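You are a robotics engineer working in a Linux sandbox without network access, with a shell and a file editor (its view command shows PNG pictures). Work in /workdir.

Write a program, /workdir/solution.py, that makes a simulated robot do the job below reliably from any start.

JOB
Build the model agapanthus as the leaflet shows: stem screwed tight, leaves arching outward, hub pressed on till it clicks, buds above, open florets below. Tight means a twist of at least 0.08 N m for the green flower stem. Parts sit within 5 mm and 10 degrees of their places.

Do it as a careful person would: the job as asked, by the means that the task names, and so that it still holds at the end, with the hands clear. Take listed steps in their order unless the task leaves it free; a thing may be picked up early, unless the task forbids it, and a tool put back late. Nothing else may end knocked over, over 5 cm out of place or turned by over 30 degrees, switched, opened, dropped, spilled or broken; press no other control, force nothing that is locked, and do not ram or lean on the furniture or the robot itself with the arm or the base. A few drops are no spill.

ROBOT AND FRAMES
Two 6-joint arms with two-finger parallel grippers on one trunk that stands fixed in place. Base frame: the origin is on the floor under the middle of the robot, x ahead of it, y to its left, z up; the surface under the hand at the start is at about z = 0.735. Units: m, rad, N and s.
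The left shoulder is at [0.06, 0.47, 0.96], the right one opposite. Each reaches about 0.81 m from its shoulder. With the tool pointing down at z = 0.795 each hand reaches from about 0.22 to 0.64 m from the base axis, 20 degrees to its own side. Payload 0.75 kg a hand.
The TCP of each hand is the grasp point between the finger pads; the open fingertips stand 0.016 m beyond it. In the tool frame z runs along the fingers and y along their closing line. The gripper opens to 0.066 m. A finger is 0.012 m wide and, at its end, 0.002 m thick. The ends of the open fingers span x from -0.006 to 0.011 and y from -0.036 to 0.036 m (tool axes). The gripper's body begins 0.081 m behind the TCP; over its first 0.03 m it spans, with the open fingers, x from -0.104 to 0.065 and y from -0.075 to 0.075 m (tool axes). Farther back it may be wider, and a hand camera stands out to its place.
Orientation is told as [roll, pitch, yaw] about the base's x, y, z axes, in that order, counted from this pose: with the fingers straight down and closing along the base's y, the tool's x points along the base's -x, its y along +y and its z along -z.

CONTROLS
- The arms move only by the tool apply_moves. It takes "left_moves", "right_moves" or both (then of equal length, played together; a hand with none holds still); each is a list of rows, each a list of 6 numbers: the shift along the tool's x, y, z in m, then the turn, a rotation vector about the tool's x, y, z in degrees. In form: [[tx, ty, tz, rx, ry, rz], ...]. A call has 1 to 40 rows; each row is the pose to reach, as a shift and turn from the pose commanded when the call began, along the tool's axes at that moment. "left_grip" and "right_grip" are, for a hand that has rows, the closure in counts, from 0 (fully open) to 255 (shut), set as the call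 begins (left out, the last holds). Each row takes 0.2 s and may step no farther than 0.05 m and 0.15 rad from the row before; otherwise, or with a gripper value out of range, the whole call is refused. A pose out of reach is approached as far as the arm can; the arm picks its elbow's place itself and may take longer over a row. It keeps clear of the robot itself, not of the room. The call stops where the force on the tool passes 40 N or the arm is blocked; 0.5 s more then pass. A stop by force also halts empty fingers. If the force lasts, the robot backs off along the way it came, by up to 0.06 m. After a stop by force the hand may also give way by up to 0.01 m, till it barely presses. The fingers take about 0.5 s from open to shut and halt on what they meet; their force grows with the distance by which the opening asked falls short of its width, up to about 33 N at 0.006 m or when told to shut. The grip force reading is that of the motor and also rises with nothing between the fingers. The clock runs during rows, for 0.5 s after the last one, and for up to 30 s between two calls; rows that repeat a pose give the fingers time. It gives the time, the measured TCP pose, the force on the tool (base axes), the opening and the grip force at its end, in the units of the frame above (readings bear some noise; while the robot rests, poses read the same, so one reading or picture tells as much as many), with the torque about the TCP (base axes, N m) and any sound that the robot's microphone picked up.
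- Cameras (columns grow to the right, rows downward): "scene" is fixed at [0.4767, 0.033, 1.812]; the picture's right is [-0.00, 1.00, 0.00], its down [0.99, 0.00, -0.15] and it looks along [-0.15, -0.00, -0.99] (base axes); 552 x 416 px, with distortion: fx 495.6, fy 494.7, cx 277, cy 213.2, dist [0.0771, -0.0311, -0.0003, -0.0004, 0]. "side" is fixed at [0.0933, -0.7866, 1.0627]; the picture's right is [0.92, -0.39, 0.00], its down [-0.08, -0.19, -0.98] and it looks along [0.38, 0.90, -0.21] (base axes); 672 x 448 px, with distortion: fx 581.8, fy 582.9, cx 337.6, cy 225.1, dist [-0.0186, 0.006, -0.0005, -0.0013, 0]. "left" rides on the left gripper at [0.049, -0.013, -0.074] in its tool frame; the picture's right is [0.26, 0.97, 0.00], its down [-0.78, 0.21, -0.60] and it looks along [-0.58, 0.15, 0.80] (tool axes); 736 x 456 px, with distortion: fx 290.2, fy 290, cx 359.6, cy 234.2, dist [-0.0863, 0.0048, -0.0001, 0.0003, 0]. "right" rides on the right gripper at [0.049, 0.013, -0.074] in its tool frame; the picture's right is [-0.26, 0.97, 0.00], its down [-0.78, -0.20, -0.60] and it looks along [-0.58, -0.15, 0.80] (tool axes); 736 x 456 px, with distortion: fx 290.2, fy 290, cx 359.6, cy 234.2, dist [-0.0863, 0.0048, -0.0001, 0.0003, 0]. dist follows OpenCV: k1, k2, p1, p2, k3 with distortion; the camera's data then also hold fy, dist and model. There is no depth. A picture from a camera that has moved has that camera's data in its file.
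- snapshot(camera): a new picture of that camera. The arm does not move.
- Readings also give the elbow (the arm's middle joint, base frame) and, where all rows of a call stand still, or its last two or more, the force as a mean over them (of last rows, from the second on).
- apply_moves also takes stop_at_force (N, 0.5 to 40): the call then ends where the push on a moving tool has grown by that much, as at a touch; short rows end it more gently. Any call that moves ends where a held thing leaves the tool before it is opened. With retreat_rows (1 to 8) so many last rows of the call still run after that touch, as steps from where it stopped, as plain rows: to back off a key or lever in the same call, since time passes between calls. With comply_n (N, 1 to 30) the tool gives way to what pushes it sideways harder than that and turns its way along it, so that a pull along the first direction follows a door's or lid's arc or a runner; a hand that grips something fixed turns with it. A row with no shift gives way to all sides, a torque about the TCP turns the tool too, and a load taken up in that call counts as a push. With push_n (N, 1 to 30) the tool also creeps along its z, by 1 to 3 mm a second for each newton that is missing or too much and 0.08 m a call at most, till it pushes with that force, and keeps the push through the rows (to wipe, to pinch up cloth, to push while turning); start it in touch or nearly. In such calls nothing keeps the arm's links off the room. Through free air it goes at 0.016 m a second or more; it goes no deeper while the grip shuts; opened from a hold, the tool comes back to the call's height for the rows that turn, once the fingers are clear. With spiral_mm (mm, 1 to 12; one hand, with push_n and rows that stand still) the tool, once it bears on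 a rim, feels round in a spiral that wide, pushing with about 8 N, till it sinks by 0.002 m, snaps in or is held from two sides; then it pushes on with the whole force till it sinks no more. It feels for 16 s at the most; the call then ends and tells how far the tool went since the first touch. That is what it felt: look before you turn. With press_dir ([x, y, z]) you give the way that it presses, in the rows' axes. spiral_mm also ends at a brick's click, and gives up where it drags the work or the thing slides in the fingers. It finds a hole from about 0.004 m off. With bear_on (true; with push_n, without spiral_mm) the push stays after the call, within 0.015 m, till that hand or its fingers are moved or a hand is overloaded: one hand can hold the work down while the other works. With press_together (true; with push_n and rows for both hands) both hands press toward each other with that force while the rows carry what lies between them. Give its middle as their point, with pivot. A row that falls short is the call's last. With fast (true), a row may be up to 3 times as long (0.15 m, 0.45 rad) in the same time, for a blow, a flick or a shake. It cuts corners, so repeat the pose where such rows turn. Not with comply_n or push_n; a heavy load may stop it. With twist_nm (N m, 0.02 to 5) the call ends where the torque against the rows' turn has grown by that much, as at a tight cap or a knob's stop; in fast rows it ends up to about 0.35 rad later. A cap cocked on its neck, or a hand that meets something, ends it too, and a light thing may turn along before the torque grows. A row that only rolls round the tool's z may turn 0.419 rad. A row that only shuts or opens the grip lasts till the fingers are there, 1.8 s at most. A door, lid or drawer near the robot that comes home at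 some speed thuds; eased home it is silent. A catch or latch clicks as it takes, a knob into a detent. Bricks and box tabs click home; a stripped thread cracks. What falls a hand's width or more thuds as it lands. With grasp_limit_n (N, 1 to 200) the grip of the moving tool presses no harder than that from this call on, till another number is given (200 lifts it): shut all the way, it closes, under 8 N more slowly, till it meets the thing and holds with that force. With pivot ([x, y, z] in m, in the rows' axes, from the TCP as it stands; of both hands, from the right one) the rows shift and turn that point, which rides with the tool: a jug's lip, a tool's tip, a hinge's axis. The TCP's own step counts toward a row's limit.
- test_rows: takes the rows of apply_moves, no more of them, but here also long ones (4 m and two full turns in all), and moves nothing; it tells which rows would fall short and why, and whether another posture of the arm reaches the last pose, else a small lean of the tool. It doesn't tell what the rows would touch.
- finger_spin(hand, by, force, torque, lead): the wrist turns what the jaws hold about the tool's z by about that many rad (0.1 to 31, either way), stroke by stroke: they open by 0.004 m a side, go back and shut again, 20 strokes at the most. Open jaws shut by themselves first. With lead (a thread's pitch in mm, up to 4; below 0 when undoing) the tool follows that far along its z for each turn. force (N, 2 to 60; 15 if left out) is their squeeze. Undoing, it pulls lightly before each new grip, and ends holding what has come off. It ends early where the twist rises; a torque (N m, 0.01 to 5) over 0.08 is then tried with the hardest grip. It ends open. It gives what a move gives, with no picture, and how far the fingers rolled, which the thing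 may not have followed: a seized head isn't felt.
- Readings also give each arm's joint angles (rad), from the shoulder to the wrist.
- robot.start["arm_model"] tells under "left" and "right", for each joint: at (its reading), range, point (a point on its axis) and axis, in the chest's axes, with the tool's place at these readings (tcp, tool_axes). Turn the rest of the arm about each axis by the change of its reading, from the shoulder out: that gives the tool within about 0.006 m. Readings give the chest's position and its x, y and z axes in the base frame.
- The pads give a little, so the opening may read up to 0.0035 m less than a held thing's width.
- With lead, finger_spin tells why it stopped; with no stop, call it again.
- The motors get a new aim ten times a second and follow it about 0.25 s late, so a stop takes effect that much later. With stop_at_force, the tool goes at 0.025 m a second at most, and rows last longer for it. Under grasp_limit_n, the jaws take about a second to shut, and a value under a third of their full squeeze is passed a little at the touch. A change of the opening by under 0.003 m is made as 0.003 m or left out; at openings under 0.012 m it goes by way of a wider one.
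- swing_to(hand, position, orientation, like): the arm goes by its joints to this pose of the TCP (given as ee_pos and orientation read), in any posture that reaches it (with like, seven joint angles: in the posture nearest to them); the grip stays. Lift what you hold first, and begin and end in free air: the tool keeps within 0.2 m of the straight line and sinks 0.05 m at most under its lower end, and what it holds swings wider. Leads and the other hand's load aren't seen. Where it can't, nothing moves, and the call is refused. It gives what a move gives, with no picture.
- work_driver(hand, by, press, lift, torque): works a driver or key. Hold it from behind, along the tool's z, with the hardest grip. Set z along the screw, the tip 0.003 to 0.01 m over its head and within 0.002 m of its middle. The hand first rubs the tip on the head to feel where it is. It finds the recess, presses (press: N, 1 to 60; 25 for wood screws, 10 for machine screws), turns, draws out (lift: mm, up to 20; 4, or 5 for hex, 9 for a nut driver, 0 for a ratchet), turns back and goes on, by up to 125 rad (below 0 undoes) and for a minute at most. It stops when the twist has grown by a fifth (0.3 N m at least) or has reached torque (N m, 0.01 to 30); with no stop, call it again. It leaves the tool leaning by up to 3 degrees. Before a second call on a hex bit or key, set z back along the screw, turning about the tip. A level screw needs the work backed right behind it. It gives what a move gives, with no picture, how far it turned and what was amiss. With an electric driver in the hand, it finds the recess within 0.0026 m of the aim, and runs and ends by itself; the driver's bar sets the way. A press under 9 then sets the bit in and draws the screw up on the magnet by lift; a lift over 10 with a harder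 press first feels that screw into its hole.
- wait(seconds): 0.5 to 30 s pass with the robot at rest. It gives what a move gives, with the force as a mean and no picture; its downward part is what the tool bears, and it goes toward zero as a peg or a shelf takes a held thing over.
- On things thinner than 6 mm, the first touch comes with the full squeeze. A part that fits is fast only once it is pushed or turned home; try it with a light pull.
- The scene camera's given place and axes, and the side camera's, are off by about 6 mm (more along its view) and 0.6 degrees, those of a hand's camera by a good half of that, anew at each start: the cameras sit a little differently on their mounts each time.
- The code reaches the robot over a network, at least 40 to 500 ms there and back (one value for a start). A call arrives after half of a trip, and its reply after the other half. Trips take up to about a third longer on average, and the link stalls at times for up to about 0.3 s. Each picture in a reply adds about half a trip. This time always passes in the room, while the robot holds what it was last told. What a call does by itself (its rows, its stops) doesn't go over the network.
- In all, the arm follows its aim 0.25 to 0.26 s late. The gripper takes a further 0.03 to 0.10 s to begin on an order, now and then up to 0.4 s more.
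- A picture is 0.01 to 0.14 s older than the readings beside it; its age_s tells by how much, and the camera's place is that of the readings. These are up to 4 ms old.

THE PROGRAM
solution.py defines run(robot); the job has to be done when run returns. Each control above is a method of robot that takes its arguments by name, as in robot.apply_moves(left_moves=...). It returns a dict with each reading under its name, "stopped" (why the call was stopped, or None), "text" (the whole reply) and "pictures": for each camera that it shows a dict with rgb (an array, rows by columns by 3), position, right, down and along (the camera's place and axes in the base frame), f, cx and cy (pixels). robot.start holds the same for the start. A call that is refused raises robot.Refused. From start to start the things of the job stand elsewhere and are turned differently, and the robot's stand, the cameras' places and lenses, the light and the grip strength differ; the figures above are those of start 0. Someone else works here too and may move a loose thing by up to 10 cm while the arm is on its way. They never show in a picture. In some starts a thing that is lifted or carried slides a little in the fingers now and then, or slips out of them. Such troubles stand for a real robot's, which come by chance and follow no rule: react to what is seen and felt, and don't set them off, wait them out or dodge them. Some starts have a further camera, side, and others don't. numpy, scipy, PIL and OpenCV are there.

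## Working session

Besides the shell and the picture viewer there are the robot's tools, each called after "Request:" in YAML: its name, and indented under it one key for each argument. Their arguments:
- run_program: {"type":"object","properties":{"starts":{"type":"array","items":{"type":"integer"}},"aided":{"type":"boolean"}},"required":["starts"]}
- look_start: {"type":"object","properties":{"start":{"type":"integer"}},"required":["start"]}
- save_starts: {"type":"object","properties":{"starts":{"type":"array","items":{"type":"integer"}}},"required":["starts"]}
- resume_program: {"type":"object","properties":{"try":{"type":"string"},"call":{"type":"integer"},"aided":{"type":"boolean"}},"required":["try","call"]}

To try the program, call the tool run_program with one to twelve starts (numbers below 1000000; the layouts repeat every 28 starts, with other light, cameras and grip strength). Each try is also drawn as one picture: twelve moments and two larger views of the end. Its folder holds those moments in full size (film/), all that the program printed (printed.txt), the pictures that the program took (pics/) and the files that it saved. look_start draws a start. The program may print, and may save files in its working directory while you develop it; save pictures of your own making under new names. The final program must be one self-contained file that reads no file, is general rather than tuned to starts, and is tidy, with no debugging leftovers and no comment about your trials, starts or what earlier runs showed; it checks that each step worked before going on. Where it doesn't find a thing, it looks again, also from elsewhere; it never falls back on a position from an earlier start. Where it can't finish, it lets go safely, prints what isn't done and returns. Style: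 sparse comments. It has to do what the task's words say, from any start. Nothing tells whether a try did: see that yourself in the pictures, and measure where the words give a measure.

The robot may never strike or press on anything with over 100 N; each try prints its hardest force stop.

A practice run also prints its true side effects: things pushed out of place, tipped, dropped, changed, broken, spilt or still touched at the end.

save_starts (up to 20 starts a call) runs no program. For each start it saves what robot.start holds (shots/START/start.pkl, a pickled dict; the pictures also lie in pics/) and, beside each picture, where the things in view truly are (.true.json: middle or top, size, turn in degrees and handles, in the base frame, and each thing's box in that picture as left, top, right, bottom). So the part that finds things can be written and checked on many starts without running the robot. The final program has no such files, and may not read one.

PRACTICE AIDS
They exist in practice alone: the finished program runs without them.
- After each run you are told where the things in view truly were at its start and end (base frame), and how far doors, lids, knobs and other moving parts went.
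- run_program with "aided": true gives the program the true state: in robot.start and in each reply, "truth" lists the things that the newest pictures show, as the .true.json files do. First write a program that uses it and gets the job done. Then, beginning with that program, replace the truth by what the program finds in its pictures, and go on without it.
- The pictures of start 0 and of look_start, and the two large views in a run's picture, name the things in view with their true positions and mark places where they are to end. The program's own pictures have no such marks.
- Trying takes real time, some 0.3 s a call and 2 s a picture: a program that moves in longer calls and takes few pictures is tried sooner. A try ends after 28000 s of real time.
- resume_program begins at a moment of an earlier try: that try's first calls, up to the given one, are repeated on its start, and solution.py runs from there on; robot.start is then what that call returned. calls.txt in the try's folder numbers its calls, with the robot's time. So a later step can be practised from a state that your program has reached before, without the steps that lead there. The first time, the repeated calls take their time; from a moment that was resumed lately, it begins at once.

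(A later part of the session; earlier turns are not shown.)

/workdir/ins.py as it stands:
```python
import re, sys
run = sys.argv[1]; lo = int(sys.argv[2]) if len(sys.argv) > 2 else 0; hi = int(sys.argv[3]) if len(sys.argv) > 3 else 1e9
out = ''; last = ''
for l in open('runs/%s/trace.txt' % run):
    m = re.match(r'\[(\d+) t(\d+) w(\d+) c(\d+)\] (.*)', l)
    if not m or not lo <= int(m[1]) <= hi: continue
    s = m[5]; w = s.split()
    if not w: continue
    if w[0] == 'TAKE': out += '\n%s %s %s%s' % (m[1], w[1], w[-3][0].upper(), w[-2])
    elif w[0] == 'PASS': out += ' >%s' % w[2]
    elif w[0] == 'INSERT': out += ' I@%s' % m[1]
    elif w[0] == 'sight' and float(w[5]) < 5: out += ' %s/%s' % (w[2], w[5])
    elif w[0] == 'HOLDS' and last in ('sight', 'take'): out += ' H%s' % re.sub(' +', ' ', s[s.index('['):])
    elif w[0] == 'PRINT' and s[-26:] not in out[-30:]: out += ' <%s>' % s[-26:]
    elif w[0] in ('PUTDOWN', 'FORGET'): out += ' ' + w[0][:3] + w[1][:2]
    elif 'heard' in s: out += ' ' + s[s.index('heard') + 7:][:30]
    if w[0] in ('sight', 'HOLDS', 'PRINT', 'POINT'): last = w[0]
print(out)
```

Request:
run_program:
  starts: [0,3,6,8,10,12,13,14]
  aided: true

```text
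start 0: the program ran to its end; ended at 2340 s after 1025 calls; force stops 0; side effects: model leaf on the floor; picture: runs/031_start0/film.png
truly, at the start (base frame, m): stone plinth middle [0.5, 0.041, 0.761], turned -113.0 degrees; strap leaf middle [0.375, -0.302, 0.786], turned -90.0 degrees; strap leaf middle [0.425, -0.302, 0.786], turned -90.0 degrees; strap leaf middle [0.475, -0.302, 0.786], turned -90.0 degrees; strap leaf middle [0.525, -0.302, 0.786], turned -90.0 degrees; purple bud middle [0.388, 0.398, 0.778], turned -88.0 degrees; purple bud middle [0.389, 0.333, 0.778], turned -88.0 degrees; purple bud middle [0.391, 0.268, 0.778], turned -88.0 degrees; purple bud middle [0.393, 0.203, 0.778], turned -88.0 degrees; purple bud middle [0.458, 0.4, 0.778], turned -88.0 degrees; purple bud middle [0.459, 0.335, 0.778], turned -88.0 degrees; open blue floret middle [0.321, 0.105, 0.745], turned 54.0 degrees; open blue floret middle [0.264, 0.162, 0.739], turned 114.0 degrees; open blue floret middle [0.414, 0.444, 0.745], turned 82.0 degrees; open blue floret middle [0.569, 0.178, 0.745], turned -66.0 degrees; open blue floret middle [0.573, 0.242, 0.745], turned 173.0 degrees
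truly, at the end (base frame, m): stone plinth middle [0.351, -0.04, 0.761], turned -117.0 degrees; strap leaf middle [0.413, -0.07, 0.804], turned -27.0 degrees; strap leaf middle [0.332, 0.106, 0.768], turned -104.0 degrees; strap leaf middle [0.409, -0.226, 0.772], turned 6.0 degrees; purple bud middle [0.388, 0.398, 0.778], turned -88.0 degrees; purple bud middle [0.389, 0.333, 0.778], turned -88.0 degrees; purple bud middle [0.391, 0.268, 0.778], turned -88.0 degrees; purple bud middle [0.393, 0.203, 0.778], turned -88.0 degrees; purple bud middle [0.458, 0.4, 0.778], turned -88.0 degrees; purple bud middle [0.459, 0.335, 0.778], turned -88.0 degrees; open blue floret middle [0.503, 0.289, 0.77], turned 63.0 degrees; open blue floret middle [0.263, 0.162, 0.739], turned 113.0 degrees; open blue floret middle [0.414, 0.444, 0.745], turned 82.0 degrees; open blue floret middle [0.569, 0.178, 0.745], turned -66.0 degrees; open blue floret middle [0.573, 0.242, 0.745], turned 173.0 degrees; green flower stem middle [0.351, -0.04, 0.848], turned 103.0 degrees
DEV STOP

start 3: the program ran to its end; ended at 2551 s after 1450 calls; force stops 0; side effects: model floret on the floor; picture: runs/031_start3/film.png
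truly, at the start (base frame, m): stone plinth middle [0.487, 0.045, 0.761], turned -86.0 degrees; strap leaf middle [0.373, -0.222, 0.786], turned -110.0 degrees; strap leaf middle [0.42, -0.239, 0.786], turned -110.0 degrees; strap leaf middle [0.467, -0.256, 0.786], turned -110.0 degrees; strap leaf middle [0.514, -0.274, 0.786], turned -110.0 degrees; purple bud middle [0.393, 0.446, 0.778], turned -89.0 degrees; purple bud middle [0.395, 0.381, 0.778], turned -89.0 degrees; purple bud middle [0.397, 0.316, 0.778], turned -89.0 degrees; purple bud middle [0.398, 0.251, 0.778], turned -89.0 degrees; purple bud middle [0.463, 0.448, 0.778], turned -89.0 degrees; purple bud middle [0.465, 0.383, 0.778], turned -89.0 degrees; open blue floret middle [0.387, -0.061, 0.745], turned -120.0 degrees; open blue floret middle [0.53, 0.144, 0.745], turned 172.0 degrees; open blue floret middle [0.584, 0.427, 0.745], turned -179.0 degrees; open blue floret middle [0.365, 0.129, 0.745], turned -55.0 degrees; open blue floret middle [0.635, 0.359, 0.745], turned -17.0 degrees
truly, at the end (base frame, m): stone plinth middle [0.349, 0.042, 0.761], turned -88.0 degrees; strap leaf middle [0.418, 0.044, 0.804], turned 2.0 degrees; strap leaf middle [0.352, -0.027, 0.804], turned -88.0 degrees; strap leaf middle [0.347, 0.111, 0.804], turned 92.0 degrees; strap leaf middle [0.28, 0.04, 0.804], turned -178.0 degrees; purple bud middle [0.332, 0.067, 0.979], turned -139.0 degrees; purple bud middle [0.304, 0.056, 0.958], turned -105.0 degrees; purple bud middle [0.353, 0.013, 0.98], turned 120.0 degrees; purple bud middle [0.368, 0.064, 0.98], turned -136.0 degrees; purple bud middle [0.378, 0.035, 0.98], turned 100.0 degrees; purple bud middle [0.349, 0.045, 0.989], turned 169.0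 degrees; open blue floret middle [0.378, 0.005, 0.958], turned 79.0 degrees; open blue floret middle [0.324, 0.004, 0.959], turned -46.0 degrees; open blue floret middle [0.349, 0.088, 0.958], turned 61.0 degrees; open blue floret middle [0.393, 0.057, 0.959], turned 105.0 degrees; green flower stem middle [0.349, 0.042, 0.848], turned 82.0 degrees
DEV STOP

start 6: the program ran to its end; ended at 2077 s after 1346 calls; force stops 0; side effects: model floret on the floor; picture: runs/031_start6/film.png
truly, at the start (base frame, m): stone plinth middle [0.546, 0.035, 0.761], turned -107.0 degrees; strap leaf middle [0.425, -0.252, 0.786], turned -90.0 degrees; strap leaf middle [0.475, -0.252, 0.786], turned -90.0 degrees; strap leaf middle [0.525, -0.252, 0.786], turned -90.0 degrees; strap leaf middle [0.575, -0.252, 0.786], turned -90.0 degrees; purple bud middle [0.43, 0.448, 0.778], turned -90.0 degrees; purple bud middle [0.43, 0.383, 0.778], turned -90.0 degrees; purple bud middle [0.43, 0.318, 0.778], turned -90.0 degrees; purple bud middle [0.43, 0.253, 0.778], turned -90.0 degrees; purple bud middle [0.5, 0.448, 0.778], turned -90.0 degrees; purple bud middle [0.5, 0.383, 0.778], turned -90.0 degrees; open blue floret middle [0.654, 0.306, 0.745], turned 153.0 degrees; open blue floret middle [0.47, 0.149, 0.745], turned 81.0 degrees; open blue floret middle [0.362, 0.358, 0.745], turned 170.0 degrees; open blue floret middle [0.631, 0.457, 0.745], turned 111.0 degrees; open blue floret middle [0.392, 0.069, 0.745], turned -153.0 degrees
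truly, at the end (base frame, m): stone plinth middle [0.397, 0.089, 0.761], turned -107.0 degrees; strap leaf middle [0.463, 0.069, 0.804], turned -17.0 degrees; strap leaf middle [0.416, 0.156, 0.804], turned 73.0 degrees; strap leaf middle [0.33, 0.109, 0.804], turned 163.0 degrees; strap leaf middle [0.377, 0.023, 0.804], turned -107.0 degrees; purple bud middle [0.368, 0.079, 0.979], turned -140.0 degrees; purple bud middle [0.397, 0.059, 0.979], turned 106.0 degrees; purple bud middle [0.38, 0.114, 0.98], turned -140.0 degrees; purple bud middle [0.416, 0.112, 0.98], turned -97.0 degrees; purple bud middle [0.424, 0.079, 0.98], turned 135.0 degrees; purple bud middle [0.397, 0.093, 0.989], turned -170.0 degrees; open blue floret middle [0.369, 0.052, 0.958], turned 104.0 degrees; open blue floret middle [0.034, 0.253, 0.01], turned 27.0 degrees; open blue floret middle [0.424, 0.052, 0.958], turned 54.0 degrees; open blue floret middle [0.441, 0.104, 0.958], turned -54.0 degrees; open blue floret middle [0.397, 0.136, 0.958], turned 168.0 degrees
DEV STOP

start 8: the program ran to its end; ended at 2718 s after 1368 calls; force stops 1, the hardest at 42 N; side effects: model floret on the floor; picture: runs/031_start8/film.png
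truly, at the start (base frame, m): stone plinth middle [0.482, -0.021, 0.761], turned -76.0 degrees; strap leaf middle [0.375, -0.352, 0.786], turned -90.0 degrees; strap leaf middle [0.425, -0.352, 0.786], turned -90.0 degrees; strap leaf middle [0.475, -0.352, 0.786], turned -90.0 degrees; strap leaf middle [0.525, -0.352, 0.786], turned -90.0 degrees; purple bud middle [0.38, 0.348, 0.778], turned -90.0 degrees; purple bud middle [0.38, 0.283, 0.778], turned -90.0 degrees; purple bud middle [0.38, 0.218, 0.778], turned -90.0 degrees; purple bud middle [0.38, 0.153, 0.778], turned -90.0 degrees; purple bud middle [0.45, 0.348, 0.778], turned -90.0 degrees; purple bud middle [0.45, 0.283, 0.778], turned -90.0 degrees; open blue floret middle [0.385, 0.049, 0.745], turned -68.0 degrees; open blue floret middle [0.669, 0.271, 0.745], turned -143.0 degrees; open blue floret middle [0.353, 0.427, 0.745], turned 108.0 degrees; open blue floret middle [0.328, 0.28, 0.745], turned -135.0 degrees; open blue floret middle [0.55, 0.46, 0.737], turned 7.0 degrees
truly, at the end (base frame, m): stone plinth middle [0.385, -0.091, 0.761], turned -79.0 degrees; strap leaf middle [0.453, -0.078, 0.804], turned 11.0 degrees; strap leaf middle [0.399, -0.159, 0.804], turned -79.0 degrees; strap leaf middle [0.317, -0.105, 0.804], turned -169.0 degrees; strap leaf middle [0.371, -0.023, 0.804], turned 101.0 degrees; purple bud middle [0.407, -0.112, 0.979], turned -14.0 degrees; purple bud middle [0.379, 0.287, 0.778], turned -101.0 degrees; purple bud middle [0.381, -0.061, 0.979], turned -94.0 degrees; purple bud middle [0.355, -0.087, 0.979], turned -128.0 degrees; purple bud middle [0.374, -0.119, 0.979], turned -29.0 degrees; purple bud middle [0.411, -0.077, 0.979], turned 154.0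 degrees; open blue floret middle [0.385, 0.049, 0.745], turned -68.0 degrees; open blue floret middle [0.669, 0.271, 0.745], turned -143.0 degrees; open blue floret middle [0.353, 0.427, 0.745], turned 108.0 degrees; open blue floret middle [0.328, 0.28, 0.745], turned -136.0 degrees; open blue floret middle [0.705, 0.558, 0.038], turned -95.0 degrees
DEV STOP

start 10: the program ran to its end; ended at 2718 s after 1552 calls; force stops 0; side effects: none; picture: runs/031_start10/film.png
truly, at the start (base frame, m): stone plinth middle [0.444, 0.013, 0.761], turned -91.0 degrees; strap leaf middle [0.325, -0.308, 0.786], turned -84.0 degrees; strap leaf middle [0.375, -0.303, 0.786], turned -84.0 degrees; strap leaf middle [0.425, -0.298, 0.786], turned -84.0 degrees; strap leaf middle [0.475, -0.293, 0.786], turned -84.0 degrees; purple bud middle [0.33, 0.398, 0.778], turned -90.0 degrees; purple bud middle [0.33, 0.333, 0.778], turned -90.0 degrees; purple bud middle [0.33, 0.268, 0.778], turned -90.0 degrees; purple bud middle [0.33, 0.203, 0.778], turned -90.0 degrees; purple bud middle [0.4, 0.398, 0.778], turned -90.0 degrees; purple bud middle [0.4, 0.333, 0.778], turned -90.0 degrees; open blue floret middle [0.234, 0.227, 0.745], turned -7.0 degrees; open blue floret middle [0.373, 0.149, 0.745], turned -59.0 degrees; open blue floret middle [0.299, 0.503, 0.737], turned 76.0 degrees; open blue floret middle [0.505, 0.205, 0.745], turned 15.0 degrees; open blue floret middle [0.615, 0.344, 0.745], turned -99.0 degrees
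truly, at the end (base frame, m): stone plinth middle [0.333, -0.059, 0.761], turned -100.0 degrees; strap leaf middle [0.344, 0.01, 0.804], turned 80.0 degrees; strap leaf middle [0.264, -0.047, 0.804], turned 170.0 degrees; strap leaf middle [0.32, -0.127, 0.804], turned -100.0 degrees; strap leaf middle [0.401, -0.071, 0.804], turned -10.0 degrees; purple bud middle [0.311, -0.037, 0.979], turned 151.0 degrees; purple bud middle [0.306, -0.073, 0.979], turned 42.0 degrees; purple bud middle [0.335, -0.088, 0.98], turned 162.0 degrees; purple bud middle [0.331, -0.062, 0.989], turned 165.0 degrees; purple bud middle [0.345, -0.032, 0.98], turned -171.0 degrees; purple bud middle [0.361, -0.06, 0.98], turned 165.0 degrees; open blue floret middle [0.325, -0.013, 0.958], turned 172.0 degrees; open blue floret middle [0.374, -0.039, 0.958], turned -63.0 degrees; open blue floret middle [0.313, -0.101, 0.959], turned -88.0 degrees; open blue floret middle [0.287, -0.051, 0.958], turned -109.0 degrees; open blue floret middle [0.366, -0.091, 0.958], turned 28.0 degrees
The agapanthus is built.

start 12: the program ran to its end; ended at 1675 s after 888 calls; force stops 0; side effects: none; picture: runs/031_start12/film.png
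truly, at the start (base frame, m): stone plinth middle [0.453, 0.122, 0.761], turned -90.0 degrees; strap leaf middle [0.375, -0.202, 0.786], turned -90.0 degrees; strap leaf middle [0.425, -0.202, 0.786], turned -90.0 degrees; strap leaf middle [0.475, -0.202, 0.786], turned -90.0 degrees; strap leaf middle [0.525, -0.202, 0.786], turned -90.0 degrees; purple bud middle [0.38, 0.498, 0.778], turned -90.0 degrees; purple bud middle [0.38, 0.433, 0.778], turned -90.0 degrees; purple bud middle [0.38, 0.368, 0.778], turned -90.0 degrees; purple bud middle [0.38, 0.303, 0.778], turned -90.0 degrees; purple bud middle [0.45, 0.498, 0.778], turned -90.0 degrees; purple bud middle [0.45, 0.432, 0.778], turned -90.0 degrees; open blue floret middle [0.363, 0.611, 0.736], turned -17.0 degrees; open blue floret middle [0.506, -0.012, 0.745], turned -95.0 degrees; open blue floret middle [0.393, 0.256, 0.745], turned 59.0 degrees; open blue floret middle [0.264, 0.363, 0.739], turned 95.0 degrees; open blue floret middle [0.555, 0.219, 0.745], turned -85.0 degrees
truly, at the end (base frame, m): stone plinth middle [0.353, 0.09, 0.761], turned -92.0 degrees; strap leaf middle [0.511, 0.087, 0.768], turned 60.0 degrees; strap leaf middle [0.422, 0.088, 0.804], turned -2.0 degrees; strap leaf middle [0.355, 0.159, 0.804], turned 88.0 degrees; strap leaf middle [0.353, 0.021, 0.804], turned -92.0 degrees; purple bud middle [0.38, 0.498, 0.778], turned -90.0 degrees; purple bud middle [0.38, 0.433, 0.778], turned -90.0 degrees; purple bud middle [0.38, 0.368, 0.778], turned -90.0 degrees; purple bud middle [0.38, 0.303, 0.778], turned -90.0 degrees; purple bud middle [0.45, 0.498, 0.778], turned -90.0 degrees; purple bud middle [0.45, 0.432, 0.778], turned -90.0 degrees; open blue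 floret middle [0.363, 0.611, 0.736], turned -17.0 degrees; open blue floret middle [0.506, -0.012, 0.745], turned -95.0 degrees; open blue floret middle [0.393, 0.256, 0.745], turned 59.0 degrees; open blue floret middle [0.264, 0.363, 0.739], turned 95.0 degrees; open blue floret middle [0.555, 0.219, 0.745], turned -85.0 degrees
DEV STOP

start 13: the program ran to its end; ended at 2209 s after 1350 calls; force stops 0; side effects: none; picture: runs/031_start13/film.png
truly, at the start (base frame, m): stone plinth middle [0.496, 0.076, 0.761], turned -104.0 degrees; strap leaf middle [0.375, -0.252, 0.786], turned -90.0 degrees; strap leaf middle [0.425, -0.252, 0.786], turned -90.0 degrees; strap leaf middle [0.475, -0.252, 0.786], turned -90.0 degrees; strap leaf middle [0.525, -0.252, 0.786], turned -90.0 degrees; purple bud middle [0.38, 0.448, 0.778], turned -90.0 degrees; purple bud middle [0.38, 0.383, 0.778], turned -90.0 degrees; purple bud middle [0.38, 0.318, 0.778], turned -90.0 degrees; purple bud middle [0.38, 0.253, 0.778], turned -90.0 degrees; purple bud middle [0.45, 0.448, 0.778], turned -90.0 degrees; purple bud middle [0.45, 0.382, 0.778], turned -90.0 degrees; open blue floret middle [0.347, 0.139, 0.745], turned -41.0 degrees; open blue floret middle [0.433, -0.089, 0.745], turned 141.0 degrees; open blue floret middle [0.44, 0.501, 0.745], turned -101.0 degrees; open blue floret middle [0.324, 0.285, 0.745], turned -136.0 degrees; open blue floret middle [0.668, 0.404, 0.745], turned 19.0 degrees
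truly, at the end (base frame, m): stone plinth middle [0.386, 0.091, 0.761], turned -94.0 degrees; strap leaf middle [0.455, 0.086, 0.804], turned -4.0 degrees; strap leaf middle [0.392, 0.16, 0.804], turned 86.0 degrees; strap leaf middle [0.318, 0.096, 0.804], turned 176.0 degrees; strap leaf middle [0.381, 0.022, 0.804], turned -94.0 degrees; purple bud middle [0.395, 0.119, 0.98], turned -126.0 degrees; purple bud middle [0.394, 0.061, 0.979], turned 134.0 degrees; purple bud middle [0.363, 0.073, 0.98], turned 160.0 degrees; purple bud middle [0.363, 0.11, 0.979], turned -133.0 degrees; purple bud middle [0.416, 0.091, 0.98], turned 113.0 degrees; purple bud middle [0.386, 0.087, 0.989], turned -176.0 degrees; open blue floret middle [0.341, 0.095, 0.959], turned 83.0 degrees; open blue floret middle [0.423, 0.062, 0.958], turned -146.0 degrees; open blue floret middle [0.425, 0.116, 0.958], turned -45.0 degrees; open blue floret middle [0.369, 0.048, 0.958], turned 115.0 degrees; open blue floret middle [0.377, 0.136, 0.959], turned 76.0 degrees
The agapanthus is built.

start 14: the program ran to its end; ended at 847 s after 644 calls; force stops 0; side effects: model stem is still touched; picture: runs/031_start14/film.png
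truly, at the start (base frame, m): stone plinth middle [0.465, 0.096, 0.761], turned -84.0 degrees; strap leaf middle [0.373, -0.197, 0.786], turned -92.0 degrees; strap leaf middle [0.423, -0.199, 0.786], turned -92.0 degrees; strap leaf middle [0.473, -0.201, 0.786], turned -92.0 degrees; strap leaf middle [0.523, -0.203, 0.786], turned -92.0 degrees; purple bud middle [0.38, 0.498, 0.778], turned -90.0 degrees; purple bud middle [0.38, 0.433, 0.778], turned -90.0 degrees; purple bud middle [0.38, 0.368, 0.778], turned -90.0 degrees; purple bud middle [0.38, 0.303, 0.778], turned -90.0 degrees; purple bud middle [0.45, 0.498, 0.778], turned -90.0 degrees; purple bud middle [0.45, 0.433, 0.778], turned -90.0 degrees; open blue floret middle [0.323, 0.135, 0.745], turned 158.0 degrees; open blue floret middle [0.329, 0.416, 0.745], turned -39.0 degrees; open blue floret middle [0.712, 0.435, 0.745], turned -87.0 degrees; open blue floret middle [0.583, 0.465, 0.745], turned 180.0 degrees; open blue floret middle [0.556, 0.361, 0.745], turned 177.0 degrees
truly, at the end (base frame, m): stone plinth middle [0.388, 0.133, 0.761], turned -84.0 degrees; strap leaf middle [0.373, -0.197, 0.786], turned -92.0 degrees; strap leaf middle [0.423, -0.199, 0.786], turned -92.0 degrees; strap leaf middle [0.473, -0.201, 0.786], turned -92.0 degrees; strap leaf middle [0.523, -0.203, 0.786], turned -92.0 degrees; purple bud middle [0.38, 0.498, 0.778], turned -90.0 degrees; purple bud middle [0.38, 0.433, 0.778], turned -90.0 degrees; purple bud middle [0.38, 0.368, 0.778], turned -90.0 degrees; purple bud middle [0.38, 0.303, 0.778], turned -90.0 degrees; purple bud middle [0.45, 0.498, 0.778], turned -90.0 degrees; purple bud middle [0.45, 0.433, 0.778], turned -90.0 degrees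; open blue floret middle [0.478, 0.339, 0.77], turned -101.0 degrees; open blue floret middle [0.329, 0.416, 0.745], turned -39.0 degrees; open blue floret middle [0.712, 0.435, 0.745], turned -87.0 degrees; open blue floret middle [0.583, 0.465, 0.745], turned 180.0 degrees; open blue floret middle [0.556, 0.361, 0.745], turned 177.0 degrees
DEV STOP
```

```bash
cd /workdir; ls runs | tail -20; wc -l src/*.py
```

```text
026_start0
027_start0
028_start0
028_start1
028_start2
028_start3
028_start4
028_start5
029_start1
029_start4
030_start1
030_start4
031_start0
031_start10
031_start12
031_start13
031_start14
031_start3
031_start6
031_start8
   227 src/10_geom.py
   112 src/20_shapes.py
   136 src/25_parts.py
   252 src/30_views.py
   150 src/35_fit.py
   219 src/37_find.py
   127 src/40_plan.py
    93 src/45_grips.py
   197 src/50_motion.py
   226 src/55_survey.py
   113 src/58_planner.py
   288 src/60_handle.py
   271 src/70_task.py
  2411 total
```

```bash
cd /workdir; for s in 0 14 12; do echo "=== $s"; python ins.py 031_start$s | cut -c1-300; done
```

```text
=== 0

55 floret L5 PUTle FORfl
109 stem R0 I@118 0.3/2.1 0.7/-4.4 0.1/-7.5 H[0.1 4.2 0.1]
228 leaf R14 I@240 0.3/1.7 1.0/-5.1 1.1/-11.6 1.8/-16.2 H[0.6 0. 3.4]
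269 leaf R21 >6 >35 < is not where it should be> FORle  'thud'}
333 leaf R19 >35 <he fingers missed the leaf> >35 <he fingers missed the leaf> >35 <he fingers missed the leaf> >35 <he fingers missed the leaf> >35 < is not where it should be> FORle
414 leaf R8 I@426 0.2/2.2 0.8/-3.2 0.7/-7.2 0.4/-12.1 0.5/-15.7 H[ 0.7 -0.1 3.4] < is not where it should be>  'thud, thud'}  'thud, thud'} FORle FORle <uld be brought to its seat> FORle <uld be brought to its seat> FORle <uld be brought to its seat> FORle <uld be brought to its seat>
=== 14

55 floret L10 PUTle FORfl
107 stem R2 I@120  'thud', 'stopped in row 14 (r <se is now the measured one> FORst
148 stem L4 I@166 0.4/1.1 0.1/0.9 0.4/0.8 0.4/0.8 1.6/3.4 < does not go into its seat> I@292 6.9/2.8 7.0/2.4 6.4/1.8 6.6/-2.9 6.7/4.7 < does not go into its seat> I@428 <em has shifted in the hand> I@436 5.7/3.1 5.7/2.9 5.4/3.3 5.4/3.2 5.3/2.9 5.4/2.9 5.5/2.8 5.6/3.4 5.6/3.4 5.9/2.9 13.6/0.2 6.9/2.6
=== 12

130 stem R1 I@145 0.4/2.3 1.2/-0.0 0.9/-0.3 0.3/-3.2 0.2/-7.5 H[0.2 4.3 0. ]
269 leaf R1 I@279 0.1/3.0 < is not where it should be> PUTri FORle
412 leaf R1 I@421 1.0/2.7 0.4/3.4 0.6/-2.1 0.4/-2.1 0.7/-1.4 1.0/3.4 0.4/0.8 1.1/0.9 1.6/-0.2 1.6/0.3 0.2/2.1 0.8/-1.3 0.5/-1.6 0.6/-1.4 0.4/3.4 1.7/-0.6 1.5/-0.7 0.8/-1.4 < does not go into its seat> I@527 0.4/2.1 0.9/-3.2 0.5/-6.0 0.7/-11.9 0.5/-11.8 0.6/-10.4 H[0.3 0.2 3.8]
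561 leaf R35 >0 I@592 0.2/1.8 1.3/-0.9 2.8/-0.5 0.1/1.4 0.3/-2.8 0.8/-5.9 1.1/-9.5 0.9/-13.2 1.7/-15.2 H[ 0.7 -0. 3.7]
643 leaf R8 I@653 0.3/1.9 0.5/-3.4 0.6/-7.5 0.8/-12.2 1.0/-16.3 H[ 0.3 -0.2 3.3] FORle <uld be brought to its seat> FORle <uld be brought to its seat> FORle <uld be brought to its seat> FORle <uld be brought to its seat> FORle <uld be brought to its seat> FORle <uld be brought to its seat> FORle <ul
```

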